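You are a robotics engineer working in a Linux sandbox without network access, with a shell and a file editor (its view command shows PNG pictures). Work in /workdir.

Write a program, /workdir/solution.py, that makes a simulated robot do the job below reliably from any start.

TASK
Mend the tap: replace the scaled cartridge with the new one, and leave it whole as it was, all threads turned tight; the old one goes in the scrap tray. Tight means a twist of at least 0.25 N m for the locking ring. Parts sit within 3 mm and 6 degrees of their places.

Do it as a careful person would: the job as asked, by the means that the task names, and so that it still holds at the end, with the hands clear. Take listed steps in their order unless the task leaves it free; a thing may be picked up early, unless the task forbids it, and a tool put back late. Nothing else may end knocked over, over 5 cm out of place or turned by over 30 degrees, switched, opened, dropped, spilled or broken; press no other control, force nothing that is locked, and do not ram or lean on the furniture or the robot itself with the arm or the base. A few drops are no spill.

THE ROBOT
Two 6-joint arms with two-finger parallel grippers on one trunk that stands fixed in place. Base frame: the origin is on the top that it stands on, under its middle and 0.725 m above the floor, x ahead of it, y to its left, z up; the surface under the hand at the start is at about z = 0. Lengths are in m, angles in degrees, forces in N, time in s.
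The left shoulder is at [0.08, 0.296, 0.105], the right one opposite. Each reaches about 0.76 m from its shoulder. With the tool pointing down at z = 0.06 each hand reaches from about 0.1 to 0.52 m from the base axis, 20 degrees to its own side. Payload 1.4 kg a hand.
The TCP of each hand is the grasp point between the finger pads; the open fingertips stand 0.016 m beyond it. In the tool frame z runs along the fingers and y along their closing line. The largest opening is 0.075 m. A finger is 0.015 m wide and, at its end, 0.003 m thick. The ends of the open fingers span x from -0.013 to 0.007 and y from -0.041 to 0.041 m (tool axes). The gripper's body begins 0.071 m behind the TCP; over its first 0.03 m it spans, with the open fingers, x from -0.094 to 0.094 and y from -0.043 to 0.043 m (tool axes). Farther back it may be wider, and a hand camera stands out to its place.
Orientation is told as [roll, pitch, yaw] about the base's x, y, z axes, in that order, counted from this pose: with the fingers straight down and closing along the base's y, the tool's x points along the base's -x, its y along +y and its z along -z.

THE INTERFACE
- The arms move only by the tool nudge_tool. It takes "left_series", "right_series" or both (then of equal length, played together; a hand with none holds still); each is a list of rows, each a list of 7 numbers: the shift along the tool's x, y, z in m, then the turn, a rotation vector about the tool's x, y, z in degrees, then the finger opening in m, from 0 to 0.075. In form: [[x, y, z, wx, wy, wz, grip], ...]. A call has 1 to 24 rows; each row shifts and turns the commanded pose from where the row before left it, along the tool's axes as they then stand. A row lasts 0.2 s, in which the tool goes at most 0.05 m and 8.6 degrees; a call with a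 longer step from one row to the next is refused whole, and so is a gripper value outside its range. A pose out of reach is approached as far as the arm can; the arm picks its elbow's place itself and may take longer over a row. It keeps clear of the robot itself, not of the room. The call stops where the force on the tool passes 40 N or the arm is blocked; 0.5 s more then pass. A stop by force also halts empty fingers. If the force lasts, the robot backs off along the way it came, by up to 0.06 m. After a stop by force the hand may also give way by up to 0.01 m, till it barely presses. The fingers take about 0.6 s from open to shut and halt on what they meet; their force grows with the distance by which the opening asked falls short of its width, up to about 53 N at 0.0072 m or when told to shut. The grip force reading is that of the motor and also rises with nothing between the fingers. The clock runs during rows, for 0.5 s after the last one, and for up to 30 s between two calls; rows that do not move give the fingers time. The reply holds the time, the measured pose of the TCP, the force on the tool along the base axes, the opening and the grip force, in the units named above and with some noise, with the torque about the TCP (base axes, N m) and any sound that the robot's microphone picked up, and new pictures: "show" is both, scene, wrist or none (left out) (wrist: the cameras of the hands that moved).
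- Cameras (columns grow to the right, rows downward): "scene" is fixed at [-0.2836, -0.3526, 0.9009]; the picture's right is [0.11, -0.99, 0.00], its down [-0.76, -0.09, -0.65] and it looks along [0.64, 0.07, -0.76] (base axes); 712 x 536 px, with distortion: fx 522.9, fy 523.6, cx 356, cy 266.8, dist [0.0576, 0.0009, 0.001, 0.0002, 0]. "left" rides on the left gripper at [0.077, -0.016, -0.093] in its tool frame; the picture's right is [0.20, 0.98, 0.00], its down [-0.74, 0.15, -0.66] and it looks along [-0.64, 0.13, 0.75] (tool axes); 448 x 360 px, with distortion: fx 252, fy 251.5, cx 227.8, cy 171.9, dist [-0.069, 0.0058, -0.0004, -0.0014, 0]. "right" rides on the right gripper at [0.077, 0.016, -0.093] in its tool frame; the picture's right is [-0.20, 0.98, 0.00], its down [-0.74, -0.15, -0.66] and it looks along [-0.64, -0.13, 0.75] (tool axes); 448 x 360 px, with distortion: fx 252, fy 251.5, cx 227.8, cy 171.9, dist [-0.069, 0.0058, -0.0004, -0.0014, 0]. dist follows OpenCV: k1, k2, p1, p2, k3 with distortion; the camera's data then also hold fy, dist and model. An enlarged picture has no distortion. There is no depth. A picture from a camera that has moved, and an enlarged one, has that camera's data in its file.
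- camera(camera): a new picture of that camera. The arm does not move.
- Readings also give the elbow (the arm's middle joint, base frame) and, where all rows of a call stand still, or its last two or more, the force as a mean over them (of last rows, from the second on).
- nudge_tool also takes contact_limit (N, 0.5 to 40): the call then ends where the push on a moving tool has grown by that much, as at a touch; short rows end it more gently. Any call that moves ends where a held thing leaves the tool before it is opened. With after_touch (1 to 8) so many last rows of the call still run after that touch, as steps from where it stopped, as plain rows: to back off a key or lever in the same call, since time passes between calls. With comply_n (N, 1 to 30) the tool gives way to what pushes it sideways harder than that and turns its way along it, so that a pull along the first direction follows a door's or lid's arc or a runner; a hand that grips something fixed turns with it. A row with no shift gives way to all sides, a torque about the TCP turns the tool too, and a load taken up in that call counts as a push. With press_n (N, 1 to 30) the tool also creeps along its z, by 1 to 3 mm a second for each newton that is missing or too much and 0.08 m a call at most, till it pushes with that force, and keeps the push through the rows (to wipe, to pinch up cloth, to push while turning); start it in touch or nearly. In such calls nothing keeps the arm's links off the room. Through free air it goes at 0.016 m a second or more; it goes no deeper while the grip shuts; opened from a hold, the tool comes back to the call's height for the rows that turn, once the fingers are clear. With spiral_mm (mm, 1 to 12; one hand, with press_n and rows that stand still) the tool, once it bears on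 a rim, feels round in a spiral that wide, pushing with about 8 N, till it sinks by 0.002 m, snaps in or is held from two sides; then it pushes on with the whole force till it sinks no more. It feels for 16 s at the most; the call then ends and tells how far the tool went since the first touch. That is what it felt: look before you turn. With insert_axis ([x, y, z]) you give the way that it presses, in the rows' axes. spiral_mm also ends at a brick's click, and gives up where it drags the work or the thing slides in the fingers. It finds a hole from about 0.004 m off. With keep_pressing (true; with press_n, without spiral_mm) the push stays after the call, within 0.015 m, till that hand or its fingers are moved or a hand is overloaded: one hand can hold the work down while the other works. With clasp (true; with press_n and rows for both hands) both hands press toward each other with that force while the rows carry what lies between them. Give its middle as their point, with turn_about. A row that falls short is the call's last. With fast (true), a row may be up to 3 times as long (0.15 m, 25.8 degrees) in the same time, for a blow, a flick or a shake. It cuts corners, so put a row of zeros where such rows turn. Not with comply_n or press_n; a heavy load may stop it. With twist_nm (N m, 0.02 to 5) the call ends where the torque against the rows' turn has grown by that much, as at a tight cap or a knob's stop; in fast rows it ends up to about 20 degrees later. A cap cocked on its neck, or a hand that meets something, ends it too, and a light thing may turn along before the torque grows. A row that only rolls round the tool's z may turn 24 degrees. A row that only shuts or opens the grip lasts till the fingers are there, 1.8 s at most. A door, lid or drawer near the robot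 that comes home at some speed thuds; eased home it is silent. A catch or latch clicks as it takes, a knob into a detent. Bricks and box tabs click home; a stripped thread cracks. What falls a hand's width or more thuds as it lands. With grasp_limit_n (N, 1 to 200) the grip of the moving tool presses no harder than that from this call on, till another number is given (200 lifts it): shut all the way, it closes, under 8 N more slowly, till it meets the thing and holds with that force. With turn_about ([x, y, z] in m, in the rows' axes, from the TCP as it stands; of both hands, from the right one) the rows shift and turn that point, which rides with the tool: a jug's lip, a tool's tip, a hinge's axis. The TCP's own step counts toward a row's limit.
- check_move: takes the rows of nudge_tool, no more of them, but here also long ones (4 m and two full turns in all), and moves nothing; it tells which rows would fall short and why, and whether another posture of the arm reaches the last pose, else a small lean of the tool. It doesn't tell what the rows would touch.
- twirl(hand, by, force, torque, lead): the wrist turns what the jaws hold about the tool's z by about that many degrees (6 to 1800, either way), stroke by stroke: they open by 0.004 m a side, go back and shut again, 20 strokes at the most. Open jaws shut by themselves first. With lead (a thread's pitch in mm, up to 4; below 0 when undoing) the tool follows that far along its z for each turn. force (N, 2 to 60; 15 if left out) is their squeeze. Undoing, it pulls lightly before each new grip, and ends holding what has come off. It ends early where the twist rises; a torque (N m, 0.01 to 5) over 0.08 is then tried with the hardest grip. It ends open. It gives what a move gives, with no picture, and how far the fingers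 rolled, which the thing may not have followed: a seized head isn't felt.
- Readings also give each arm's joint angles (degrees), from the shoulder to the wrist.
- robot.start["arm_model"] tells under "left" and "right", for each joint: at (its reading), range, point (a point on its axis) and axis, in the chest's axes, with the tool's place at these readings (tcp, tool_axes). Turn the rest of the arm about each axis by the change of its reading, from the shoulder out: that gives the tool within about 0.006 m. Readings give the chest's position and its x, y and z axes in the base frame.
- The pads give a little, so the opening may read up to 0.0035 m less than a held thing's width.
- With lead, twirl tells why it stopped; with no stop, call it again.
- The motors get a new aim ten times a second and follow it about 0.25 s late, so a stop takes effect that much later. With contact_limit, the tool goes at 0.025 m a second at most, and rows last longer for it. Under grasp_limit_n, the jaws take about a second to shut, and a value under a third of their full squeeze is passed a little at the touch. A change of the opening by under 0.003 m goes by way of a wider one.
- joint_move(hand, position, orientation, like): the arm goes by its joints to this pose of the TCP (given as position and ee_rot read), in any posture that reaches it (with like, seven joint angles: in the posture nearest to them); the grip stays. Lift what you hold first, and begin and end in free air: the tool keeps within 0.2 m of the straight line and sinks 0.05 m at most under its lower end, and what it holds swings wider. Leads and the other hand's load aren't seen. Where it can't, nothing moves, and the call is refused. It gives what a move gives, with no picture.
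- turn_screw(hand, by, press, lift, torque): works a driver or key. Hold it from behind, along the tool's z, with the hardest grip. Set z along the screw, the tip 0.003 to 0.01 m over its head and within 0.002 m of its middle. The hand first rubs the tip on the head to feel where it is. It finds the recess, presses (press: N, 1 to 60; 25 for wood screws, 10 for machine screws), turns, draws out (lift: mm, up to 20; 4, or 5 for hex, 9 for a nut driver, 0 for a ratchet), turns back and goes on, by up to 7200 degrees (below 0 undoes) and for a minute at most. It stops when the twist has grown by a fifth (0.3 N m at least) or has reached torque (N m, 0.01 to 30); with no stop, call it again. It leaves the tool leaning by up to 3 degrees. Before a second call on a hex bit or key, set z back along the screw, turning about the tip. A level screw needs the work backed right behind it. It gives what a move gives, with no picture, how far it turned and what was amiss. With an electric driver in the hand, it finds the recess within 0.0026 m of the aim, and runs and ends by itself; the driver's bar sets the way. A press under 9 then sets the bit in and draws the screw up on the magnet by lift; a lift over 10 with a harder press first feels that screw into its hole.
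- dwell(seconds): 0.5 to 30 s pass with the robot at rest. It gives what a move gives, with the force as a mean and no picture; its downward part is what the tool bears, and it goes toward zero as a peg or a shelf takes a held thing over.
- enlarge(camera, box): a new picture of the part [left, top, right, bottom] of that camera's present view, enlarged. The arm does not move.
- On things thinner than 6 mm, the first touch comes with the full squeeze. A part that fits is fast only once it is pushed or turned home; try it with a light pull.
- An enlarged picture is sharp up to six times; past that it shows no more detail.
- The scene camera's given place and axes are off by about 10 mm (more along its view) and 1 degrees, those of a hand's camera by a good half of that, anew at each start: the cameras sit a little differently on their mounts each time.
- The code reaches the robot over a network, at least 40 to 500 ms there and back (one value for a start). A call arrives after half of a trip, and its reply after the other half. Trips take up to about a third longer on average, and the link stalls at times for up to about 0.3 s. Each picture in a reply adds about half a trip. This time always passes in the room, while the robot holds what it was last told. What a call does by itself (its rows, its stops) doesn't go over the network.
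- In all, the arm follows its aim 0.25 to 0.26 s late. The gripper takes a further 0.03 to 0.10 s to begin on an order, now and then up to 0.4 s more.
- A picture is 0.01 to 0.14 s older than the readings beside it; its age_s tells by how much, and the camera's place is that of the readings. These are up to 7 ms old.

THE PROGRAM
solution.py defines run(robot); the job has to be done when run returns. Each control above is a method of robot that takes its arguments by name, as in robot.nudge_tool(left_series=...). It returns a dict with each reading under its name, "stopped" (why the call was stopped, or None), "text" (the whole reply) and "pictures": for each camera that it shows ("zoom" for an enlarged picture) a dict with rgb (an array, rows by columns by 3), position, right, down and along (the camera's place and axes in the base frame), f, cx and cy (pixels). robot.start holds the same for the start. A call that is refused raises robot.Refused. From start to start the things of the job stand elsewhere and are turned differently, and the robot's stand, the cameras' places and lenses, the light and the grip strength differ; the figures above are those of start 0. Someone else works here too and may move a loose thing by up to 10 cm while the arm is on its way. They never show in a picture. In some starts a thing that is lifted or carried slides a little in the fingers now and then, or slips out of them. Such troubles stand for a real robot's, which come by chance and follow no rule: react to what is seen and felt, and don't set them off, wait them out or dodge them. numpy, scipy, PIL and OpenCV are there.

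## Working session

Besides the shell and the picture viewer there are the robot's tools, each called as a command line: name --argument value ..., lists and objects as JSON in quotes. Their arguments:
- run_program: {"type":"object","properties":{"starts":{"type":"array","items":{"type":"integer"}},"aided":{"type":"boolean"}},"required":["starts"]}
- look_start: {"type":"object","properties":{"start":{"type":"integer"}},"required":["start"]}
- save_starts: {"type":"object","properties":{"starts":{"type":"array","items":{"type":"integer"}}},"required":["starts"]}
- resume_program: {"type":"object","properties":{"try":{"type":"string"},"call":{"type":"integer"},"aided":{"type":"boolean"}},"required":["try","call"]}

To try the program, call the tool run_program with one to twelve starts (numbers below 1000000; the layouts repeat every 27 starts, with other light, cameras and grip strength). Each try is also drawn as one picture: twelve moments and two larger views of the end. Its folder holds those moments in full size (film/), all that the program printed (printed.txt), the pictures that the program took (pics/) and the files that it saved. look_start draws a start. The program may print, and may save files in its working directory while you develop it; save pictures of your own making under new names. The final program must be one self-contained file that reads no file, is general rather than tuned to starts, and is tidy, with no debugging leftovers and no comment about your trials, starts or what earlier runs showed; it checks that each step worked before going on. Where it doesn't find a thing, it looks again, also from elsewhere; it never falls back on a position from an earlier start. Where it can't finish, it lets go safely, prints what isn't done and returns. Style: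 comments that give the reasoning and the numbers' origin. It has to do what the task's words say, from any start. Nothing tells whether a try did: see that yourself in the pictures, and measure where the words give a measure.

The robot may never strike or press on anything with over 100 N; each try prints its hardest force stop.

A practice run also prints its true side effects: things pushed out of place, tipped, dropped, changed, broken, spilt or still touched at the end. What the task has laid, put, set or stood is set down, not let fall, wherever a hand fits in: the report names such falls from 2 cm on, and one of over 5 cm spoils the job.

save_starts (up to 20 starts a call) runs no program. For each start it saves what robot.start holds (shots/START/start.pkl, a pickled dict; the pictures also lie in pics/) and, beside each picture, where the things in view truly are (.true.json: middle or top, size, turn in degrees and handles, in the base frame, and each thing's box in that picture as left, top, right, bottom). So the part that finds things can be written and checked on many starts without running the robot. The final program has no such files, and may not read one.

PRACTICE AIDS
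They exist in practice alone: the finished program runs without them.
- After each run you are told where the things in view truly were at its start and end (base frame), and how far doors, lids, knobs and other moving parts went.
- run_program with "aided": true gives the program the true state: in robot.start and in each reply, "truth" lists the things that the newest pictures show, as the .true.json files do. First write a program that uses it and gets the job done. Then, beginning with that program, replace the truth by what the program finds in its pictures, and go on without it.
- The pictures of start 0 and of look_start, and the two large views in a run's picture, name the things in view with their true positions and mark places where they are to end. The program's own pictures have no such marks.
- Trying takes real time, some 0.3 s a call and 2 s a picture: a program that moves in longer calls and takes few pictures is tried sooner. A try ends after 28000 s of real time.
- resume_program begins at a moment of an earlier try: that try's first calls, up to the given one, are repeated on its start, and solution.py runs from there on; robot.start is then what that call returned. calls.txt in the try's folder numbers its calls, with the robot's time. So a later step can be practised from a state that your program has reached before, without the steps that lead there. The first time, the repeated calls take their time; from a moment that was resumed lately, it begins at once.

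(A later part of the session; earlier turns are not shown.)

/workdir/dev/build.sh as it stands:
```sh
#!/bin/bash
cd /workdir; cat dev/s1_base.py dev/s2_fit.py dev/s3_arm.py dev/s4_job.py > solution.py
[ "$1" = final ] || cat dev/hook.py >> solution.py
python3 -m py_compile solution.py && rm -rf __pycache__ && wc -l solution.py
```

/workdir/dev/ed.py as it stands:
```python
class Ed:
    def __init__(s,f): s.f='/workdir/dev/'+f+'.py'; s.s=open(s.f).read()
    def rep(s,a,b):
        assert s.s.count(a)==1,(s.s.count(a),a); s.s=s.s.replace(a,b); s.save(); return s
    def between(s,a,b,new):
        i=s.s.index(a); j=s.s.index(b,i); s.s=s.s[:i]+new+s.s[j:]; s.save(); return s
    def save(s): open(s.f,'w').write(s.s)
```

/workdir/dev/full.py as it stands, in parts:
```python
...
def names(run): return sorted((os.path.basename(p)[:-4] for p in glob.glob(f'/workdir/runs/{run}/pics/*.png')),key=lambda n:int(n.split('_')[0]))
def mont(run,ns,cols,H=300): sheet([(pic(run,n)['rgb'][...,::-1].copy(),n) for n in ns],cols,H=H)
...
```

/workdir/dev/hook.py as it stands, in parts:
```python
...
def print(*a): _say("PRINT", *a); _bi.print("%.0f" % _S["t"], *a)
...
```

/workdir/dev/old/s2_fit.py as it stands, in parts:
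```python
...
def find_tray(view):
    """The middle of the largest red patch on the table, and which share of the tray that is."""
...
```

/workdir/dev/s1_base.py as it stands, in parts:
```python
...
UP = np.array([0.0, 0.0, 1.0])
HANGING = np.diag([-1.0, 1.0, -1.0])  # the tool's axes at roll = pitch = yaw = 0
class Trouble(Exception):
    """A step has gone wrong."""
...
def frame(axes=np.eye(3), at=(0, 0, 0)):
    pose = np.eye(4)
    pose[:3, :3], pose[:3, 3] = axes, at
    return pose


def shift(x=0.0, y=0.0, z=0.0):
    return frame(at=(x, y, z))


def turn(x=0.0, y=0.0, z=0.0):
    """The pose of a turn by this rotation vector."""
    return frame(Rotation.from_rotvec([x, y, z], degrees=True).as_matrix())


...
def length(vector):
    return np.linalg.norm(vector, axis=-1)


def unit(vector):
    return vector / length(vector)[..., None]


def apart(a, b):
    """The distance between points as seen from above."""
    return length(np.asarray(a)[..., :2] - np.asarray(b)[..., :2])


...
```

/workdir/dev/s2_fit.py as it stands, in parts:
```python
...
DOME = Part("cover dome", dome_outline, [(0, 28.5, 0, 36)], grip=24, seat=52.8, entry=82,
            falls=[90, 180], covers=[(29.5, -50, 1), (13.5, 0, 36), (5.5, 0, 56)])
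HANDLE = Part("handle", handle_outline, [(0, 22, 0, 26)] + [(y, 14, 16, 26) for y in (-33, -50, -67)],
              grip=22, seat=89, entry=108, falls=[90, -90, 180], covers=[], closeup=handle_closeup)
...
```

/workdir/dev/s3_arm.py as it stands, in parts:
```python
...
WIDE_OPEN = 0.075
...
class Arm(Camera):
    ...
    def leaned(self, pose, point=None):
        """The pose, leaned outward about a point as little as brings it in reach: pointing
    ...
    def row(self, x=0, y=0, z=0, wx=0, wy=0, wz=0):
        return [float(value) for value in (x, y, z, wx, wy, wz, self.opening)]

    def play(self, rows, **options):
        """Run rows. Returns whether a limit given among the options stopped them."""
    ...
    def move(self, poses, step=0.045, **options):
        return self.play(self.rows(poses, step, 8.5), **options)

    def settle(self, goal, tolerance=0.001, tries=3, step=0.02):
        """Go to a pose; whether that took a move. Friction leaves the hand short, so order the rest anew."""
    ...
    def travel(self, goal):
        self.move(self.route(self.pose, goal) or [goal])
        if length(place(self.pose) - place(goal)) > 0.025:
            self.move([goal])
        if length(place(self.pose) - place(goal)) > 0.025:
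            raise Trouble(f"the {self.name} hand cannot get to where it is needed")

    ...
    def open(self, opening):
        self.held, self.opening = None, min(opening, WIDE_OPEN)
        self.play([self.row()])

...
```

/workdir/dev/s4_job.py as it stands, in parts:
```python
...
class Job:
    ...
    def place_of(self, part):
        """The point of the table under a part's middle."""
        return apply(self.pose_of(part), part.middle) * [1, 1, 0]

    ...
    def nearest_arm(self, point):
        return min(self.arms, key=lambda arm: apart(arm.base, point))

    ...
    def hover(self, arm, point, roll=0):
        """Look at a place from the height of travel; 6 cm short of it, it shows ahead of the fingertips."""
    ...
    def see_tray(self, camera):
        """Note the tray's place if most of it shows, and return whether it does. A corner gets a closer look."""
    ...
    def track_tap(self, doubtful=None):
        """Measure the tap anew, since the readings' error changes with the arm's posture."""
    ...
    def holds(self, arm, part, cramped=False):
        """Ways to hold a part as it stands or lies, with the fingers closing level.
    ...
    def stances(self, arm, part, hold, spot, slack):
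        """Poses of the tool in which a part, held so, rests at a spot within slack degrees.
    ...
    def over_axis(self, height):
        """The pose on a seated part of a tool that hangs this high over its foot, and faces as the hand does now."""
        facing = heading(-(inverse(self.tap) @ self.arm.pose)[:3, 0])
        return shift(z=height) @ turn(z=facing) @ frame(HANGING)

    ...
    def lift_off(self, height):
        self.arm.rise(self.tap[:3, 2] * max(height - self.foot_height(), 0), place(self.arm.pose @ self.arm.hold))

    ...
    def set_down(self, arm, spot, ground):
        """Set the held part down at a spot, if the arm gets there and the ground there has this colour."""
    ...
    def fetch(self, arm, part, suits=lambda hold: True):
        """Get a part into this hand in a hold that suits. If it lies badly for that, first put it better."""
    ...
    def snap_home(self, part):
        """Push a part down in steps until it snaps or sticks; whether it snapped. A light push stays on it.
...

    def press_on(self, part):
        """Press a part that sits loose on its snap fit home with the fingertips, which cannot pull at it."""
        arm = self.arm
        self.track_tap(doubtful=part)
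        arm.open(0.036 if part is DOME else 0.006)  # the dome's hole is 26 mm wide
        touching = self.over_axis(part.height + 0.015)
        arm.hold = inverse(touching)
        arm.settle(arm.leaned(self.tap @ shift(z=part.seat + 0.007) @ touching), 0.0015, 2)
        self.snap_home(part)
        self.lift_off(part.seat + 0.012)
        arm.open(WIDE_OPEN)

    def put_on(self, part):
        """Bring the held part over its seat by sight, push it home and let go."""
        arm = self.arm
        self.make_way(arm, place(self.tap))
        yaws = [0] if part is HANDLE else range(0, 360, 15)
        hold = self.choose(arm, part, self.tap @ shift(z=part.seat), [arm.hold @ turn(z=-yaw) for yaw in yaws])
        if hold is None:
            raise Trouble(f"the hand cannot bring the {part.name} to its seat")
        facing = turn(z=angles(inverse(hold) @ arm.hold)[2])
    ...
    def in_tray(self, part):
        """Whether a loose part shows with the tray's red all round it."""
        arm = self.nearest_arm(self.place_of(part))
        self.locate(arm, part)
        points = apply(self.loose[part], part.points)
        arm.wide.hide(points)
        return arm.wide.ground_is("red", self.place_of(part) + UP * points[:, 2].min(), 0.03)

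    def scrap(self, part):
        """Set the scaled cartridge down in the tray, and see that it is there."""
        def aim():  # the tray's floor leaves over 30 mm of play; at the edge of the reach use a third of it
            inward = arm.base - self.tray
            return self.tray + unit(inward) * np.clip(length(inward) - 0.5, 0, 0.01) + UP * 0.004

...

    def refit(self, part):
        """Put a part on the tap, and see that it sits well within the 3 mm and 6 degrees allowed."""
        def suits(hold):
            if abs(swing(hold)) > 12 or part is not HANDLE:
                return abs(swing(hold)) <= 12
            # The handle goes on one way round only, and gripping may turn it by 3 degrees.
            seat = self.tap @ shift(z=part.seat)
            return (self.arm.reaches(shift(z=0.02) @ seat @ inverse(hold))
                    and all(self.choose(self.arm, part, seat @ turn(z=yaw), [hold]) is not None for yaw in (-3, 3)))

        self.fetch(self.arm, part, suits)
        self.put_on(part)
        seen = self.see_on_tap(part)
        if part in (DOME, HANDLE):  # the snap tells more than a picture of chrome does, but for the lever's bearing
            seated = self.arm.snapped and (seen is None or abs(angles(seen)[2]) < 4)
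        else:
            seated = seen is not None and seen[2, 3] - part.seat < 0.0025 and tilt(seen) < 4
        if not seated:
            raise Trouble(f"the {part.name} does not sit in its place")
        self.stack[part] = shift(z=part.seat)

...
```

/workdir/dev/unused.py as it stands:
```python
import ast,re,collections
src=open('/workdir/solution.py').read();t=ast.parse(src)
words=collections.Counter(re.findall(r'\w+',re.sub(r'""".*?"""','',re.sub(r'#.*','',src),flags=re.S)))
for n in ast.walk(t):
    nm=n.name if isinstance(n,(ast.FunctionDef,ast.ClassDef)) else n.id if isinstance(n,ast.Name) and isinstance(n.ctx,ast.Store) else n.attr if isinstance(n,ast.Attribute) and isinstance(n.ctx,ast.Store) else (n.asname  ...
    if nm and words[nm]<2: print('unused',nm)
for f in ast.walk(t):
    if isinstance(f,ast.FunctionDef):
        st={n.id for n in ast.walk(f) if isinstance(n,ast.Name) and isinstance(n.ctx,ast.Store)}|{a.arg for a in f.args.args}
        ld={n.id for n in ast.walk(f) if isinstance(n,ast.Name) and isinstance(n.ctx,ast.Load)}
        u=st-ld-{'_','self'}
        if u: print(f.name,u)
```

```bash
cd /workdir; cat dev/s3_arm.py
```

```text
# ---------------------------------------------------------------------------- the robot

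WIDE_OPEN = 0.075
HIGH = 0.165  # the TCP's height on the way: a held part passes 25 mm over whatever stands on the table


class Camera:
    """One of the robot's cameras."""

    def __init__(self, robot, name):
        self.robot, self.name = robot, name
        self.wide = View(robot.start["pictures"][name])

    def shoot(self, box=None):
        """A new picture; with a box, an enlarged one of that part of the view."""
        if box is None:
            return View(self.robot.camera(camera=self.name)["pictures"][self.name])
        reply = self.robot.enlarge(camera=self.name, box=[int(round(edge)) for edge in box])
        return View(reply["pictures"]["zoom"], self.wide.wood)

    def look(self):
        self.wide = self.shoot()
        return self.wide

    def level(self, point):
        """How a thing that stands upright at a point is turned, by this camera's readings."""
        return np.eye(4)

    def levelled(self):
        """The last wide picture, with the camera's pose righted as far as its error is known."""
        return self.wide

    def zoom(self, points):
        """An enlarged picture that holds these points, as far as the camera sees them."""
        size = self.wide.size
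        pixels = np.clip(self.wide.pixels(points), 0, size)
        low, high = pixels.min(0), pixels.max(0)
        half = size / 2 * np.clip(((high - low) / size).max(), 1 / 6, 1)  # sharp up to six times
        middle = np.clip((low + high) / 2, half, size - half)
        return self.shoot([*(middle - half), *(middle + half)])


class Arm(Camera):
    """An arm with its hand and the camera on it."""

    def __init__(self, robot, name):
        super().__init__(robot, name)
        self.reply = robot.start
        self.opening = WIDE_OPEN  # as ordered
        self.held = None          # the part between the fingers,
        self.hold = None          # its pose in the tool's frame,
        self.grasped = None       # and the opening at which they met it
        self.snapped = False      # whether a snap fit was heard to take, and not to pop off again
        self.inward = 1 if name == "right" else -1  # the sense of a swing toward the other arm
        self.read_pose()
        self.sag = np.zeros(3)    # the tilt of what is upright, by the readings at a bearing of 0
        self.mount = self.given_mount = inverse(self.pose) @ self.wide.pose  # the camera's pose on the tool
        self.calibrated = False
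        model, joints = robot.start["arm_model"][name], [0, 1, 3, 4, 5, 6]  # the third one is a dummy
        chest = np.array(robot.start["chest position"])
        self.rest, self.limits = np.array(model["at"])[joints], np.array(model["range"])[joints]
        self.pivots, self.axes = np.array(model["point"])[joints] + chest, unit(np.array(model["axis"])[joints])
        self.rest_pose = frame(Rotation.from_matrix(np.array(model["tool_axes"]).T).as_matrix(), model["tcp"] + chest)
        self.base = self.pivots[0] * [1, 1, 0]

    # ---- seeing

    def read_pose(self):
        axes = Rotation.from_euler("xyz", self.reply[self.name + "_ee_rot"], degrees=True).as_matrix()
        self.pose = frame(axes @ HANGING, self.reply[self.name + "_position"])

    @property
    def width(self):
        return self.reply[self.name + "_opening"]

    @property
    def idle(self):
        """Whether the arm has not moved yet."""
        return self.reply is self.robot.start

    def shoot(self, box=None):
        for _ in range(3):
            view = super().shoot(box)
            if length(angles(inverse(view.pose) @ self.pose @ self.given_mount)) < 0.7:
                break
            self.play([self.row()] * 3)  # it has moved since the last reading: a stretched arm sways for a while
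        view.pose = self.pose @ self.mount
        if self.calibrated:
            for finger in finger_points(self.width):
                view.hide(apply(self.pose, finger))
        return view

    def zoom(self, points):
        self.wide.pose = self.pose @ self.mount
        return super().zoom(points)

    def note_level(self, upright):
        """Learn the arm's sag from the measured pose of an upright thing. It swings round with the arm."""
        self.sag = apply(turn(z=-heading(place(upright) - self.base)), np.degrees(np.cross(UP, upright[:3, 2])))

    def level(self, point):
        return turn(*apply(turn(z=heading(point - self.base)), self.sag))

    def levelled(self):
        view = copy(self.wide)
        view.pose = about(place(self.pose), inverse(self.level(place(self.pose)))) @ view.pose
        return view

    def mask_held(self, view):
        if self.held:
            for block in self.held.blocks:
                view.hide(apply(self.pose @ self.hold, block))
        return view

    def calibrate(self):
        """Find where the camera truly sits, some 6 mm off its given place, from the open fingers."""
        if self.calibrated:
            return
        view = self.shoot([100, 90, 348, 290])  # where the fingers show
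        view.pose = self.given_mount

        def outline(eye):
            return fingers_outline(eye, self.width)

        guesses = [shift(*view.pose[:3, 2] * depth) for depth in np.arange(-4, 5) * 0.007]
        tool, share, _ = seek(view, outline, guesses, (0.016, 0.016, 0), [0.004, 0.004, 0.006] + [0.6] * 3, view.pose)
        if share > 0.75:
            self.mount, self.calibrated = inverse(tool) @ self.given_mount, True

    # ---- reach

    def reaches(self, pose):
        """Whether the joints can take this pose with 2 degrees to spare, by damped Newton steps."""
        joints = self.rest.astype(float)
        joints[[0, 5]] = self.polar(pose)[[0, 5]] * [self.inward, -self.inward]  # the arms are mirror images
        for _ in range(30):
            chain, pivots, axes = np.eye(4), [], []
            for pivot, axis, angle in zip(self.pivots, self.axes, joints - self.rest):
                pivots.append(apply(chain, pivot))
                axes.append(chain[:3, :3] @ axis)
                chain = chain @ about(pivot, turn(*axis * angle))
            tool = chain @ self.rest_pose
            error = np.r_[place(pose) - place(tool), 0.2 * np.radians(angles(pose @ inverse(tool)))]
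            if length(error) < 1e-4:
                return bool(np.all((joints > self.limits[:, 0] + 2) & (joints < self.limits[:, 1] - 2)))
            slopes = np.hstack([np.cross(axes, place(tool) - pivots), 0.2 * np.array(axes)])
            step = np.degrees(np.linalg.solve(slopes @ slopes.T + 1e-5 * np.eye(6), slopes @ error))
            joints += step * min(1, 20 / np.abs(step).max())
        return False

    def polar(self, pose):
        """Bearing, radius and height from the arm's base; then outward lean, side lean and roll."""
        offset = place(pose) - self.base
        bearing = heading(offset)
        axes = (turn(z=-bearing) @ pose)[:3, :3] @ HANGING
        pitch, lean, roll = Rotation.from_matrix(axes).as_euler("YXZ", degrees=True)
        return np.array([bearing, length(offset[:2]), offset[2], -pitch, lean, roll])

    def from_polar(self, bearing, radius, z, outward, lean=0.0, roll=0.0):
        return (shift(*self.base) @ turn(z=bearing) @ shift(radius, 0, z)
                @ turn(y=-outward) @ turn(x=lean) @ turn(z=roll) @ frame(HANGING))

    def leaned(self, pose, point=None):
        """The pose, leaned outward about a point as little as brings it in reach: pointing
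        straight down, the hand gets no higher than 0.16 and no farther than 0.45."""
        point = place(pose) if point is None else point
        axis = np.cross(unit((place(pose) - self.base) * [1, 1, 0]), UP)
        for angle in [0, 1, 2, 3, *range(5, 60, 3)]:
            tried = about(point, turn(*axis * angle)) @ pose
            if self.reaches(tried):
                return tried
        return pose

    def above(self, pose):
        """The pose at the height of travel over another; that high, the hand keeps 0.125 from the arm's base."""
        bearing, radius, z, outward, _, roll = self.polar(pose)
        return self.leaned(self.from_polar(bearing, max(radius, 0.125), max(z, HIGH), max(outward, 10), 0, roll))

    def route(self, start, goal):
        """Poses that lead up, in, round, out and down."""
        first, last = self.polar(self.above(start)), self.polar(self.above(goal))
        inner = min(first, last, key=lambda end: end[1])[1:5]
        if abs(last[0] - first[0]) > 15 or abs(last[5] - first[5]) > 40:
            inner = [np.clip(inner[0], 0.18, 0.25), HIGH, 12, 0]  # farther out, a swing could brush the leaflet
        stations = [self.polar(start), first, *(np.r_[end[0], inner, end[5]] for end in (first, last)),
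                    last, self.polar(goal)]
        poses = []
        for a, b in zip(stations, stations[1:]):
            pace = (np.abs(b - a) / [8, 0.04, 0.04, 8, 8, 8]).max()
            pace = max(pace, abs(b[0] + b[5] - a[0] - a[5]) / 8)
            poses += [self.from_polar(*step) for step in np.linspace(a, b, int(pace + 0.9) + 1)[1:]]
        return poses

    def free(self, poses):
        """Whether the robot would let the hand follow these poses without meeting its own body."""
        kept = [pose for k, pose in enumerate(poses) if k % 3 == 0 or k >= len(poses) - 10][-24:]
        try:
            return "short" not in self.robot.check_move(**{self.name + "_series": self.rows(kept, 9, 999)})["text"]
        except self.robot.Refused:
            return False

    # ---- moving

    def rows(self, poses, step, spin):
        """Rows that lead from the present pose through these, in steps of at most this size."""
        rows, now = [], self.pose
        for pose in poses:
            origin, change = now, inverse(now) @ pose
            count = max(1, int(np.ceil(max(length(place(change)) / step, length(angles(change)) / spin))))
            for share in np.arange(1, count + 1) / count:
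                then = origin @ shift(*place(change) * share) @ turn(*angles(change) * share)
                rows.append(self.row(*place(inverse(now) @ then), *angles(inverse(now) @ then)))
                now = then
        return rows

    def row(self, x=0, y=0, z=0, wx=0, wy=0, wz=0):
        return [float(value) for value in (x, y, z, wx, wy, wz, self.opening)]

    def play(self, rows, **options):
        """Run rows. Returns whether a limit given among the options stopped them."""
        for first in range(0, len(rows), 24):
            self.reply = self.robot.nudge_tool(**{self.name + "_series": rows[first:first + 24]}, **options)
            self.read_pose()
            self.snapped = (self.snapped or "snap" in self.reply["text"]) and "pop" not in self.reply["text"]
            # The pads give 3.5 mm at most.
            if self.held and (abs(self.width - self.grasped) > 0.004 or "left the tool" in self.reply["text"]):
                raise Trouble(f"the {self.held.name} slipped")
            if self.reply["stopped"]:
                if "contact_limit" in options or "twist_nm" in options:
                    return True
                raise Trouble(f"the {self.name} hand was stopped: {self.reply['stopped']}")
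        return False

    def move(self, poses, step=0.045, **options):
        return self.play(self.rows(poses, step, 8.5), **options)

    def settle(self, goal, tolerance=0.001, tries=3, step=0.02):
        """Go to a pose; whether that took a move. Friction leaves the hand short, so order the rest anew."""
        for done in range(tries):
            miss = inverse(self.pose) @ goal
            if length(place(miss)) < tolerance and length(angles(miss)) < 800 * tolerance:
                return done > 0
            self.move([goal], step)
        return True

    def rise(self, step, point, pace=0.008):
        """Go up by a step: straight at first, then leaning about a point as far as the reach requires."""
        goal = self.leaned(shift(*step) @ self.pose, point + step)
        self.move([shift(*step * 0.6) @ self.pose, goal], pace)
        self.settle(goal, 0.005, 1)

    def travel(self, goal):
        self.move(self.route(self.pose, goal) or [goal])
        if length(place(self.pose) - place(goal)) > 0.025:
            self.move([goal])
        if length(place(self.pose) - place(goal)) > 0.025:
            raise Trouble(f"the {self.name} hand cannot get to where it is needed")

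    def press(self, direction, depth, force):
        """Go along a direction until the hand stalls against something; whether it did."""
        line, stalled = self.pose, False
        while not stalled and (place(self.pose) - place(line)) @ direction < depth:
            before = place(self.pose) @ direction
            ahead = before - place(line) @ direction + (force + 10) * MM  # the arm gives about 1 mm a newton
            self.move([shift(*direction * ahead) @ line], 0.004, contact_limit=force)
            # A stop alone proves nothing, for the joints' friction shows in the force too.
            stalled = place(self.pose) @ direction - before < 0.0012
        return stalled

    def open(self, opening):
        self.held, self.opening = None, min(opening, WIDE_OPEN)
        self.play([self.row()])

    def close(self, part, pose, force=30):
        """Shut the fingers on a part that stands at this pose."""
        hold = inverse(self.pose) @ pose
        self.opening = 0.0
        self.play([self.row()], grasp_limit_n=force)
        if abs(self.width - part.width(hold) + 0.001) > 0.004:
            self.open(part.width(hold) + 0.016)
            raise Trouble(f"the fingers did not close on the {part.name}")
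        # The pads centre the part between them and turn it square to them.
        axis = hold[:3, 2]
        hold = turn(*np.degrees(np.cross(axis, unit(axis * ([0, 1, 0] if endwise(hold) else [1, 0, 1]))))) @ hold
        self.held, self.hold, self.grasped = part, shift(y=-apply(hold, part.middle)[1]) @ hold, self.width

    def still_holds(self, least):
        """After a slip, let the fingers close on what is left; whether that is at least this wide."""
        part, self.held = self.held, None
        for _ in range(2):
            with suppress(Trouble):  # the robot stops the call if the part leaves the fingers only now
                self.play([self.row()] * 3)
        if self.width > least:
            self.held, self.grasped = part, self.width
        return self.held is not None
```

```bash
cd /workdir; cat > /tmp/e.py <<'EOF'
exec(open('/workdir/dev/ed.py').read())
e=Ed('s4_job')
e.between('    def press_on(self, part):','    def put_on(self, part):','''    def press_on(self, part):
        """Press a part that sits loose on its snap fit with the fingertips, which cannot pull at it, till it holds."""
        arm = self.arm
        self.track_tap(doubtful=part)
        arm.open(0.036 if part is DOME else 0.006)  # the dome's hole is 26 mm wide
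        for aside in (0, -0.012, 0.012) * 3:  # the handle is also rocked, by a push toward either end of its hub
            touching = shift(y=aside if part is HANDLE else 0) @ self.over_axis(part.height + 0.015)
            arm.hold = inverse(touching)
            arm.settle(arm.leaned(self.tap @ shift(z=part.seat + 0.007) @ touching), 0.0015, 2)
            if not self.snap_home(part):
                break
            arm.move([shift(*self.tap[:3, 2] * 0.012) @ arm.pose], 0.0015)  # a sudden release shakes it loose
            if arm.snapped:
                break
        self.lift_off(part.seat + 0.012)
        arm.open(WIDE_OPEN)

''')
e.between('        def aim():  # the tray','    def refit(self, part):','''        def aim():  # the tray's floor leaves over 30 mm of play: use some of it near the reach's end, at 0.61
            inward = arm.base - self.tray
            nearer = max(np.clip(length(inward) - 0.5, 0, 0.01), length(inward) - 0.61)
            return self.tray + unit(inward) * nearer + UP * 0.004

        def sight():
            self.hover(arm, self.tray)
            if not self.see_tray(arm):
                self.find_tray()

        if part in self.loose and apart(self.place_of(part), self.tray) < 0.1 and self.in_tray(part):
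            return
        arm = self.nearest_arm(self.tray)
        if apart(arm.base, self.tray) > 0.5:  # the hold must suit the hand's lean, and the scene camera errs by 4 cm
            sight()
        self.fetch(arm, part, lambda hold: any(True for _ in self.stances(arm, part, hold, aim(), 4)))
        sight()
        if not self.set_down(arm, aim(), "red") or not self.in_tray(part):
            raise Trouble(f"the {part.name} is not in the tray")

''')
EOF
python3 /tmp/e.py
cp dev/exp.py dev/exp0.py
cat > dev/exp.py <<'EOF'
_S["stack"].append("exp")
arm=self.arm;part=HANDLE
def at(h,x=0,y=0): return arm.leaned(self.tap@shift(x,y,part.seat+h)@turn(z=90)@frame(HANGING))
def heard(): return [l for l in arm.reply['text'].split('\n') if 'heard' in l]
arm.travel(at(.06));self.track_tap(doubtful=part);down=-self.tap[:3,2]
def loosen():
    arm.open(.058);arm.settle(at(.022),.002,2);arm.opening=0;arm.play([arm.row()],grasp_limit_n=30)
    arm.move([shift(*down*-.012)@arm.pose],.004);h=heard();arm.open(.058);arm.move([at(.06)],.015);return h
for rep in range(5):
    t=_S['t'];arm.snapped=False
    self.press_on(part);ok=arm.snapped
    print('HELD' if ok else 'popped',round(_S['t']-t),loosen() if ok and rep<4 else '')
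EOF
dev/build.sh; grep -n "def measure_tray" -A28 dev/s2_fit.py; grep -n "def ground_is" -A12 dev/s1_base.py
```

```text
2063 solution.py
573:def measure_tray(view):
574-    """The middle of the largest red patch with wood beside it, and which share of the tray that is."""
575-    area = TABLE + UP * 0.015
576-    red, wood = (view.from_above(view.colour(name), area) > 0.5 for name in ("red", "wood"))
577-    beside_wood = ndimage.uniform_filter(wood * 1.0, 9) > 0.3
578-    labels, count = ndimage.label(ndimage.binary_propagation(red & beside_wood, mask=ndimage.binary_closing(red)))
579-    if not count:
580-        return None, 0.0
581-    patch = area[labels == 1 + np.argmax(np.bincount(labels.ravel())[1:])][:, :2].astype(np.float32)
582-    middle, _, _ = cv2.minAreaRect(patch)
583-    return np.array([*middle, 0.0]), cv2.contourArea(cv2.convexHull(patch)) / (0.13 * 0.11)
203:    def ground_is(self, colour, spot, radius):
204-        """Whether the ground round a spot has this colour, as far as the picture shows it."""
205-        cells = grid(spot, radius, 0.003, spot[2])
206-        seen = self.shows(self.pixels(cells)) & (apart(cells, spot) < radius)
207-        return seen.sum() < 30 or self.from_above(self.colour(colour), cells)[seen].mean() > 0.8
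208-
209-    def contrast(self, kind):
210-        """An image that rises where an edge of this kind is crossed outward."""
211-        red, green, blue = np.moveaxis(self.rgb, -1, 0)
212-        return {"blue": lambda: red - blue,
213-                "not blue": lambda: blue - red,
214-                "red": lambda: (green + blue) / 2 - red,
215-                "brass": lambda: blue - (red + green) / 2,
```

resume_program --try "027_start235" --call 428 --aided true

```text
start 235: the program ran to its end; ended at 704 s after 119 calls; force stops 0; side effects: none; picture: runs/033_start235/film.png
truly, at the start (base frame, m): new cartridge middle [0.149, 0.017, 0.033], turned -60.0 degrees; cover dome middle [0.301, -0.124, 0.07], turned -45.0 degrees; tap handle middle [0.281, -0.144, 0.103], turned -45.0 degrees; scrap tray top [0.421, -0.56, 0.004], turned -42.0 degrees; scrap tray middle [0.421, -0.56, 0.011], turned -42.0 degrees; leaflet middle [0.621, 0.017, 0.133], turned -35.0 degrees
truly, at the end (base frame, m): cover dome middle [0.301, -0.124, 0.07], turned -39.0 degrees; tap handle middle [0.28, -0.143, 0.103], turned -47.0 degrees; scaled cartridge middle [0.419, -0.562, 0.037], turned -167.0 degrees; scrap tray top [0.421, -0.56, 0.004], turned -42.0 degrees; scrap tray middle [0.421, -0.56, 0.011], turned -42.0 degrees; leaflet middle [0.621, 0.017, 0.133], turned -35.0 degrees
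0 []
606 HELD 34 ['heard: pop']
647 HELD 33 []
668 HELD 13 ['heard: snap']
689 HELD 13 ['heard: snap']
701 HELD 12 
704 Not done: strip the handle.
704 Not done: strip the cover dome.
704 Not done: strip the locking ring.
704 Not done: scrap the scaled cartridge.
704 Not done: refit the new cartridge.
704 Not done: refit the locking ring.
704 Not done: refit the cover dome.
704 Not done: refit the handle.
```

```bash
cd /workdir; mv dev/test.json dev/test.resume; dev/build.sh final; awk 'length>120' solution.py; python3 dev/unused.py; mkdir -p dev/old34; cp dev/s?_*.py solution.py dev/old34/
```

```text
1910 solution.py
unused run
level {'point'}
```

run_program --starts '[265,247,248,249,250,251,252,253,254,255,257,258]'

```text
start 265: the program ran to its end; ended at 552 s after 437 calls; force stops 0; side effects: none; picture: runs/034_start265/film.png
truly, at the start (base frame, m): new cartridge middle [0.221, -0.098, 0.033], turned 18.0 degrees; cover dome middle [0.371, -0.194, 0.07], turned -45.0 degrees; tap handle middle [0.351, -0.214, 0.103], turned -45.0 degrees; scrap tray top [0.595, -0.596, 0.004], turned -46.0 degrees; leaflet middle [0.525, 0.092, 0.133], turned -63.0 degrees; scrap tray middle [0.595, -0.596, 0.011], turned -46.0 degrees
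truly, at the end (base frame, m): cover dome middle [0.371, -0.194, 0.07], turned -67.0 degrees; tap handle middle [0.351, -0.214, 0.103], turned -45.0 degrees; leaflet middle [0.525, 0.092, 0.133], turned -63.0 degrees
The tap is mended.

start 247: the program ran to its end; ended at 724 s after 439 calls; force stops 0; side effects: none; picture: runs/034_start247/film.png
truly, at the start (base frame, m): new cartridge middle [0.103, -0.064, 0.033], turned 162.0 degrees; cover dome middle [0.371, -0.194, 0.07], turned -45.0 degrees; tap handle middle [0.351, -0.214, 0.103], turned -45.0 degrees; scrap tray top [0.553, -0.442, 0.004], turned -63.0 degrees; scrap tray middle [0.553, -0.442, 0.011], turned -63.0 degrees; leaflet middle [0.614, 0.06, 0.133], turned -49.0 degrees
truly, at the end (base frame, m): cover dome middle [0.371, -0.194, 0.07], turned -43.0 degrees; tap handle middle [0.352, -0.214, 0.103], turned -45.0 degrees; scaled cartridge middle [0.553, -0.441, 0.037], turned -95.0 degrees; scrap tray top [0.553, -0.442, 0.004], turned -63.0 degrees; leaflet middle [0.614, 0.06, 0.133], turned -49.0 degrees; scrap tray middle [0.553, -0.442, 0.011], turned -63.0 degrees
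Trouble: the scaled cartridge slipped.
The tap is mended.

start 248: the program ran to its end; ended at 641 s after 408 calls; force stops 0; side effects: none; picture: runs/034_start248/film.png
truly, at the start (base frame, m): new cartridge middle [0.125, -0.036, 0.033], turned 24.0 degrees; cover dome middle [0.301, -0.124, 0.07], turned -45.0 degrees; tap handle middle [0.281, -0.144, 0.103], turned -45.0 degrees; scrap tray top [0.387, -0.565, 0.004], turned -48.0 degrees; scrap tray middle [0.387, -0.565, 0.011], turned -48.0 degrees; leaflet middle [0.552, 0.031, 0.133], turned -49.0 degrees
truly, at the end (base frame, m): cover dome middle [0.301, -0.124, 0.07], turned -46.0 degrees; tap handle middle [0.281, -0.144, 0.103], turned -45.0 degrees; scaled cartridge middle [0.389, -0.567, 0.037], turned -114.0 degrees; scrap tray top [0.387, -0.565, 0.004], turned -48.0 degrees; leaflet middle [0.552, 0.031, 0.133], turned -49.0 degrees; scrap tray middle [0.387, -0.565, 0.011], turned -48.0 degrees
Trouble: the handle is not where it was.
The tap is mended.

start 249: the program ran to its end; ended at 574 s after 460 calls; force stops 0; side effects: none; picture: runs/034_start249/film.png
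truly, at the start (base frame, m): new cartridge middle [0.24, 0.208, 0.033], turned -124.0 degrees; cover dome middle [0.275, -0.05, 0.07], turned -90.0 degrees; tap handle middle [0.247, -0.05, 0.103], turned -90.0 degrees; scrap tray top [0.219, -0.418, 0.004], turned -95.0 degrees; scrap tray middle [0.219, -0.418, 0.011], turned -95.0 degrees; leaflet middle [0.637, -0.059, 0.133], turned -79.0 degrees
truly, at the end (base frame, m): new cartridge middle [0.275, -0.05, 0.075], turned -162.0 degrees; locking ring middle [0.275, -0.05, 0.069], turned -93.0 degrees; cover dome middle [0.275, -0.05, 0.07], turned -94.0 degrees; tap handle middle [0.247, -0.05, 0.103], turned -90.0 degrees; scaled cartridge middle [0.218, -0.42, 0.037], turned -173.0 degrees; scrap tray top [0.219, -0.418, 0.004], turned -95.0 degrees; scrap tray middle [0.219, -0.418, 0.011], turned -95.0 degrees
Trouble: the new cartridge is not where it was.
The tap is mended.

start 250: the program ran to its end; ended at 640 s after 413 calls; force stops 0; side effects: none; picture: runs/034_start250/film.png
truly, at the start (base frame, m): new cartridge middle [0.355, 0.06, 0.033], turned -76.0 degrees; cover dome middle [0.371, -0.194, 0.07], turned -45.0 degrees; tap handle middle [0.351, -0.214, 0.103], turned -45.0 degrees; scrap tray middle [0.525, -0.513, 0.011], turned -35.0 degrees; leaflet middle [0.699, -0.034, 0.133], turned -52.0 degrees
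truly, at the end (base frame, m): cover dome middle [0.371, -0.194, 0.07], turned -47.0 degrees; tap handle middle [0.351, -0.214, 0.103], turned -45.0 degrees; scaled cartridge middle [0.518, -0.513, 0.037], turned -100.0 degrees; scrap tray top [0.525, -0.513, 0.004], turned -35.0 degrees; scrap tray middle [0.525, -0.513, 0.011], turned -35.0 degrees
Trouble: the new cartridge is not where it was.
The tap is mended.

start 251: the program ran to its end; ended at 545 s after 432 calls; force stops 0; side effects: none; picture: runs/034_start251/film.png
truly, at the start (base frame, m): new cartridge middle [0.178, -0.032, 0.033], turned 139.0 degrees; cover dome middle [0.301, -0.124, 0.07], turned -45.0 degrees; tap handle middle [0.281, -0.144, 0.103], turned -45.0 degrees; scrap tray top [0.473, -0.542, 0.004], turned -96.0 degrees; scrap tray middle [0.473, -0.542, 0.011], turned -96.0 degrees; leaflet middle [0.567, 0.166, 0.133], turned -51.0 degrees
truly, at the end (base frame, m): cover dome middle [0.301, -0.124, 0.07], turned -63.0 degrees; tap handle middle [0.281, -0.144, 0.103], turned -45.0 degrees; scaled cartridge middle [0.478, -0.549, 0.037], turned -117.0 degrees; scrap tray top [0.473, -0.542, 0.004], turned -96.0 degrees; leaflet middle [0.567, 0.166, 0.133], turned -51.0 degrees; scrap tray middle [0.473, -0.542, 0.011], turned -96.0 degrees
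Trouble: the new cartridge is not where it was.
The tap is mended.

start 252: the program ran to its end; ended at 589 s after 407 calls; force stops 0; side effects: none; picture: runs/034_start252/film.png
truly, at the start (base frame, m): new cartridge middle [0.267, -0.116, 0.033], turned -36.0 degrees; cover dome middle [0.336, -0.23, 0.07], turned -45.0 degrees; tap handle middle [0.316, -0.25, 0.103], turned -45.0 degrees; scrap tray top [0.456, -0.585, 0.004], turned -92.0 degrees; scrap tray middle [0.456, -0.585, 0.011], turned -92.0 degrees; leaflet middle [0.626, -0.086, 0.133], turned -59.0 degrees
truly, at the end (base frame, m): cover dome middle [0.336, -0.23, 0.07], turned -43.0 degrees; tap handle middle [0.316, -0.25, 0.103], turned -45.0 degrees; scaled cartridge middle [0.461, -0.583, 0.037], turned -96.0 degrees; scrap tray top [0.456, -0.585, 0.004], turned -92.0 degrees; scrap tray middle [0.456, -0.585, 0.011], turned -92.0 degrees; leaflet middle [0.626, -0.086, 0.133], turned -59.0 degrees
The tap is mended.

start 253: the program ran to its end; ended at 609 s after 444 calls; force stops 0; side effects: none; picture: runs/034_start253/film.png
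truly, at the start (base frame, m): new cartridge middle [0.148, 0.094, 0.033], turned -110.0 degrees; cover dome middle [0.275, 0.15, 0.07], turned -90.0 degrees; tap handle middle [0.247, 0.15, 0.103], turned -90.0 degrees; scrap tray top [0.229, -0.287, 0.004], turned -64.0 degrees; scrap tray middle [0.229, -0.287, 0.011], turned -64.0 degrees; leaflet middle [0.614, 0.039, 0.133], turned -100.0 degrees
truly, at the end (base frame, m): new cartridge middle [0.275, 0.15, 0.075], turned -76.0 degrees; cover dome middle [0.275, 0.15, 0.07], turned -89.0 degrees; tap handle middle [0.247, 0.15, 0.103], turned -90.0 degrees; scaled cartridge middle [0.233, -0.288, 0.037], turned -174.0 degrees; scrap tray top [0.229, -0.287, 0.004], turned -64.0 degrees; scrap tray middle [0.229, -0.287, 0.011], turned -64.0 degrees
The tap is mended.

start 254: the program ran to its end; ended at 648 s after 451 calls; force stops 0; side effects: none; picture: runs/034_start254/film.png
truly, at the start (base frame, m): new cartridge middle [0.019, -0.114, 0.033], turned 5.0 degrees; cover dome middle [0.125, -0.15, 0.07], turned 90.0 degrees; tap handle middle [0.153, -0.15, 0.103], turned 90.0 degrees; scrap tray top [0.308, 0.235, 0.004], turned 117.0 degrees; scrap tray middle [0.308, 0.235, 0.011], turned 117.0 degrees
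truly, at the end (base frame, m): cover dome middle [0.125, -0.15, 0.07], turned 133.0 degrees; tap handle middle [0.153, -0.15, 0.103], turned 90.0 degrees; scaled cartridge middle [0.307, 0.235, 0.037], turned 118.0 degrees; scrap tray top [0.308, 0.235, 0.004], turned 117.0 degrees; scrap tray middle [0.308, 0.235, 0.011], turned 117.0 degrees
The tap is mended.

start 255: the program ran to its end; ended at 589 s after 447 calls; force stops 0; side effects: none; picture: runs/034_start255/film.png
truly, at the start (base frame, m): new cartridge middle [0.137, 0.023, 0.033], turned -75.0 degrees; cover dome middle [0.124, 0.159, 0.07], turned 45.0 degrees; tap handle middle [0.144, 0.139, 0.103], turned 45.0 degrees; scrap tray top [0.561, 0.315, 0.004], turned 72.0 degrees; scrap tray middle [0.561, 0.315, 0.011], turned 72.0 degrees
truly, at the end (base frame, m): cover dome middle [0.124, 0.159, 0.07], turned 45.0 degrees; tap handle middle [0.143, 0.139, 0.103], turned 44.0 degrees; scaled cartridge middle [0.55, 0.318, 0.037], turned 108.0 degrees; scrap tray top [0.561, 0.315, 0.004], turned 72.0 degrees; leaflet middle [-0.059, 0.487, 0.133], turned 29.0 degrees; scrap tray middle [0.561, 0.315, 0.011], turned 72.0 degrees
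Trouble: the handle slipped.
Trouble: the scaled cartridge is not in the tray.
The tap is mended.

start 257: the program ran to its end; ended at 627 s after 439 calls; force stops 0; side effects: none; picture: runs/034_start257/film.png
truly, at the start (base frame, m): new cartridge middle [0.214, 0.045, 0.033], turned -168.0 degrees; cover dome middle [0.265, -0.088, 0.07], turned -45.0 degrees; tap handle middle [0.245, -0.108, 0.103], turned -45.0 degrees; scrap tray top [0.483, -0.479, 0.004], turned -83.0 degrees; scrap tray middle [0.483, -0.479, 0.011], turned -83.0 degrees; leaflet middle [0.477, 0.116, 0.133], turned -48.0 degrees
truly, at the end (base frame, m): cover dome middle [0.265, -0.088, 0.07], turned -37.0 degrees; tap handle middle [0.245, -0.108, 0.103], turned -46.0 degrees; scaled cartridge middle [0.482, -0.483, 0.037], turned 155.0 degrees; scrap tray top [0.483, -0.479, 0.004], turned -83.0 degrees; leaflet middle [0.477, 0.116, 0.133], turned -48.0 degrees; scrap tray middle [0.483, -0.479, 0.011], turned -83.0 degrees
The tap is mended.

start 258: the program ran to its end; ended at 560 s after 409 calls; force stops 0; side effects: none; picture: runs/034_start258/film.png
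truly, at the start (base frame, m): new cartridge middle [0.105, -0.055, 0.033], turned -169.0 degrees; cover dome middle [0.301, -0.194, 0.07], turned -45.0 degrees; tap handle middle [0.281, -0.214, 0.103], turned -45.0 degrees; scrap tray top [0.466, -0.649, 0.004], turned -59.0 degrees; leaflet middle [0.571, -0.065, 0.133], turned -36.0 degrees; scrap tray middle [0.466, -0.649, 0.011], turned -59.0 degrees
truly, at the end (base frame, m): cover dome middle [0.301, -0.194, 0.07], turned -41.0 degrees; tap handle middle [0.281, -0.214, 0.103], turned -45.0 degrees; scaled cartridge middle [0.467, -0.652, 0.037], turned -118.0 degrees; scrap tray top [0.466, -0.649, 0.004], turned -59.0 degrees; leaflet middle [0.571, -0.065, 0.133], turned -36.0 degrees; scrap tray middle [0.466, -0.649, 0.011], turned -59.0 degrees
The tap is mended.
```

View /workdir/runs/034_start265/film.png

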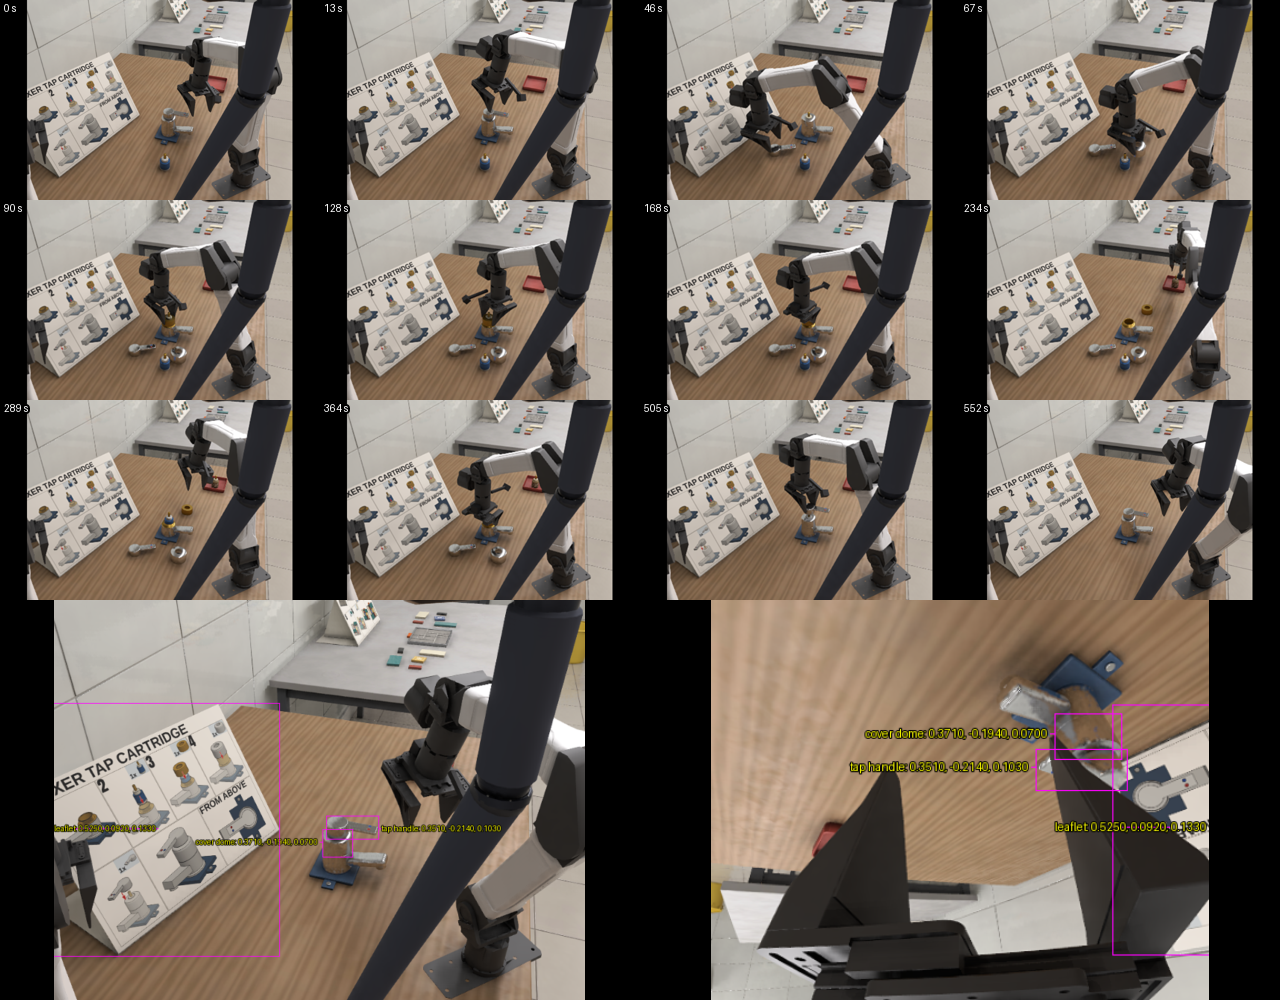

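View /workdir/runs/034_start255/film.png

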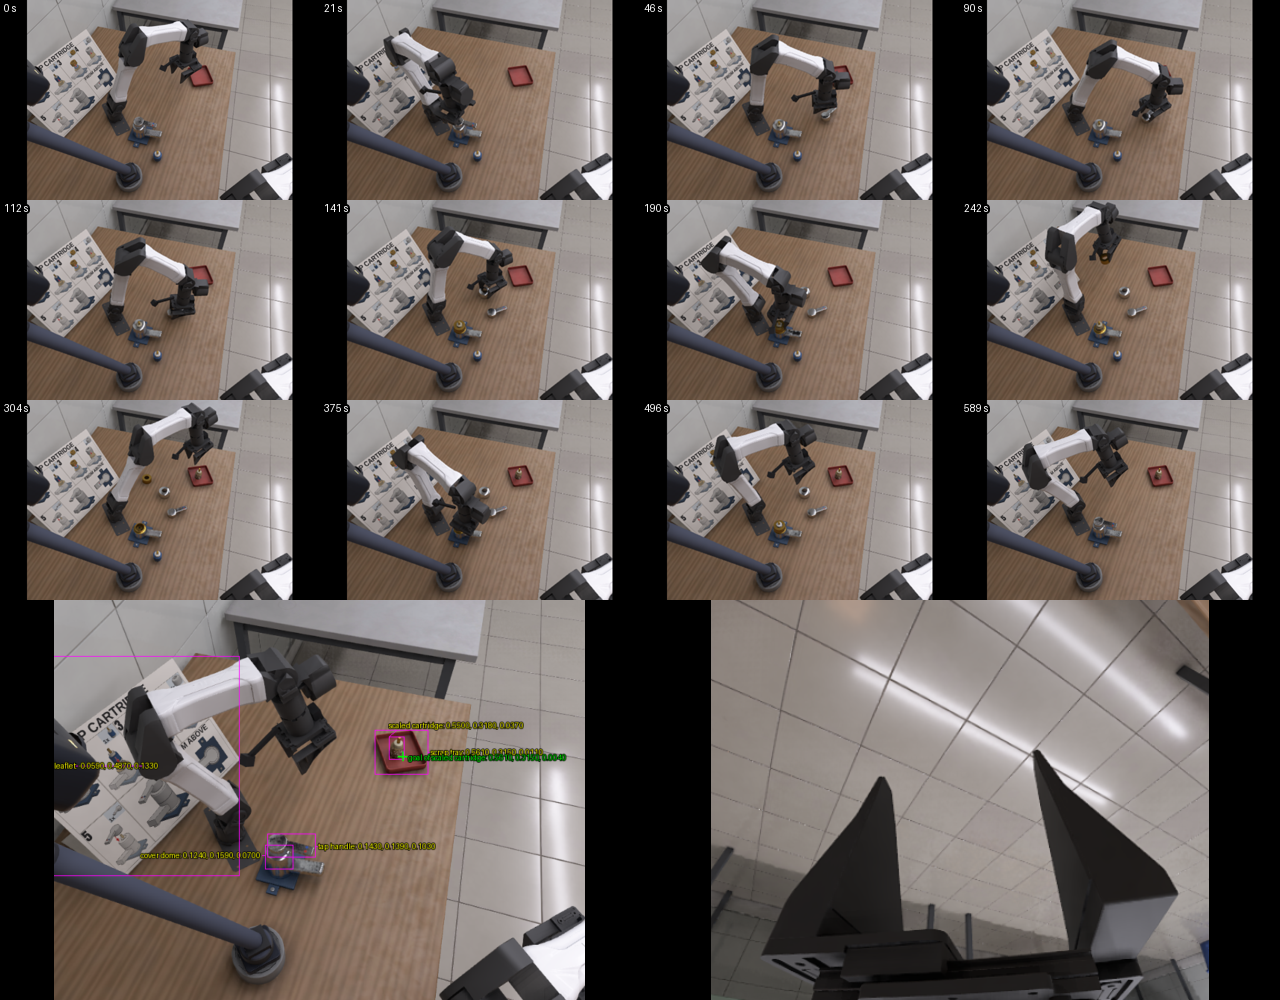

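```bash
cd /workdir; cat dev/full.py; ls runs/034_start255; sed -n 1,5p runs/034_start255/calls.txt | cut -c1-250
```

```text
import sys,pickle,glob,json,time,os
exec(open('/workdir/dev/lib.py').read())
for f in ('s3_arm','s4_job'): exec(compile(open(f'/workdir/dev/{f}.py').read(),f,'exec'))
def pic(run,name):
    d=json.load(open(f'/workdir/runs/{run}/pics/{name}.json'));d['rgb']=cv2.imread(f'/workdir/runs/{run}/pics/{name}.png')[...,::-1].copy();return d
def names(run): return sorted((os.path.basename(p)[:-4] for p in glob.glob(f'/workdir/runs/{run}/pics/*.png')),key=lambda n:int(n.split('_')[0]))
def mont(run,ns,cols,H=300): sheet([(pic(run,n)['rgb'][...,::-1].copy(),n) for n in ns],cols,H=H)
class Fake:
    Refused=RuntimeError
    def __init__(s,n): s.start=pickle.load(open(f'/workdir/shots/{n}/start.pkl','rb'))
calls.txt
film
film.png
pics
printed.txt
solution.py
1 0.2 s camera
2 1.0 s enlarge
3 4.4 s check_move
4 8.4 s nudge_tool
5 8.4 s enlarge
```

```bash
cd /workdir; awk '$2>262 && $2<325' runs/034_start255/calls.txt | tr '\n' ';' ; echo; ls runs/034_start255/pics | grep png | wc -l; awk '$4=="camera"||$4=="enlarge"{n++; if($2>262&&$2<325) printf "%d:%s:%s ", n,$2,$4}' runs/034_start255/calls.txt; ls runs/034_start255/pics | head -8
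```

```text
170 262.3 s nudge_tool;171 262.4 s enlarge;172 264.2 s nudge_tool;173 264.3 s enlarge;174 266.5 s nudge_tool;175 266.6 s enlarge;176 268.4 s nudge_tool;177 269.2 s nudge_tool;178 269.3 s enlarge;179 271.1 s nudge_tool;180 271.9 s nudge_tool;181 272.0 s enlarge;182 274.5 s nudge_tool;183 276.1 s nudge_tool;184 276.2 s enlarge;185 276.8 s check_move;186 281.1 s nudge_tool;187 281.2 s camera;188 281.6 s check_move;189 282.8 s nudge_tool;190 282.9 s camera;191 283.1 s enlarge;192 285.2 s nudge_tool;193 285.3 s enlarge;194 286.8 s nudge_tool;195 287.6 s nudge_tool;196 288.7 s nudge_tool;197 289.6 s nudge_tool;198 290.6 s nudge_tool;199 291.6 s nudge_tool;200 293.5 s nudge_tool;201 294.3 s nudge_tool;202 294.5 s check_move;203 296.0 s nudge_tool;204 296.1 s camera;205 296.3 s enlarge;206 297.6 s nudge_tool;207 297.6 s enlarge;208 300.6 s check_move;209 301.4 s nudge_tool;210 301.5 s camera;211 301.7 s enlarge;212 304.3 s check_move;213 308.1 s nudge_tool;214 308.2 s camera;215 308.4 s enlarge;216 309.9 s check_move;217 311.2 s nudge_tool;218 313.0 s nudge_tool;219 313.1 s enlarge;220 314.5 s nudge_tool;221 314.6 s enlarge;222 316.1 s nudge_tool;223 317.0 s nudge_tool;224 317.0 s enlarge;225 318.4 s nudge_tool;226 318.5 s enlarge;227 319.7 s nudge_tool;228 319.8 s enlarge;229 321.7 s nudge_tool;230 323.1 s nudge_tool;231 323.2 s enlarge;232 324.0 s check_move;
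132
54:262.4:enlarge 55:264.3:enlarge 56:266.6:enlarge 57:269.3:enlarge 58:272.0:enlarge 59:276.2:enlarge 60:281.2:camera 61:282.9:camera 62:283.1:enlarge 63:285.3:enlarge 64:296.1:camera 65:296.3:enlarge 66:297.6:enlarge 67:301.5:camera 68:301.7:enlarge 69:308.2:camera 70:308.4:enlarge 71:313.1:enlarge 72:314.6:enlarge 73:317.0:enlarge 74:318.5:enlarge 75:319.8:enlarge 76:323.2:enlarge 000_left.json
000_left.png
000_right.json
000_right.png
000_scene.json
000_scene.png
001_scene.json
001_scene.png
```

```bash
cd /workdir; cat > /tmp/a.py <<'EOF'
exec(open('/workdir/dev/full.py').read())
r='034_start255';N=names(r)
sel=[n for n in N if int(n.split('_')[0]) in (60,61,64,65,67,68)]
print(sel);mont(r,sel,3,330)
EOF
python3 /tmp/a.py
```

```text
[]Traceback (most recent call last):
  File "/tmp/a.py", line 4, in <module>
    print(sel);mont(r,sel,3,330)
               ~~~~^^^^^^^^^^^^^
  File "<string>", line 7, in mont
  File "<string>", line 21, in sheet
    return _nx.concatenate(arrs, 0, dtype=dtype, casting=casting)
           ~~~~~~~~~~~~~~~^^^^^^^^^^^^^^^^^^^^^^^^^^^^^^^^^^^^^^^
ValueError: need at least one array to concatenate
```

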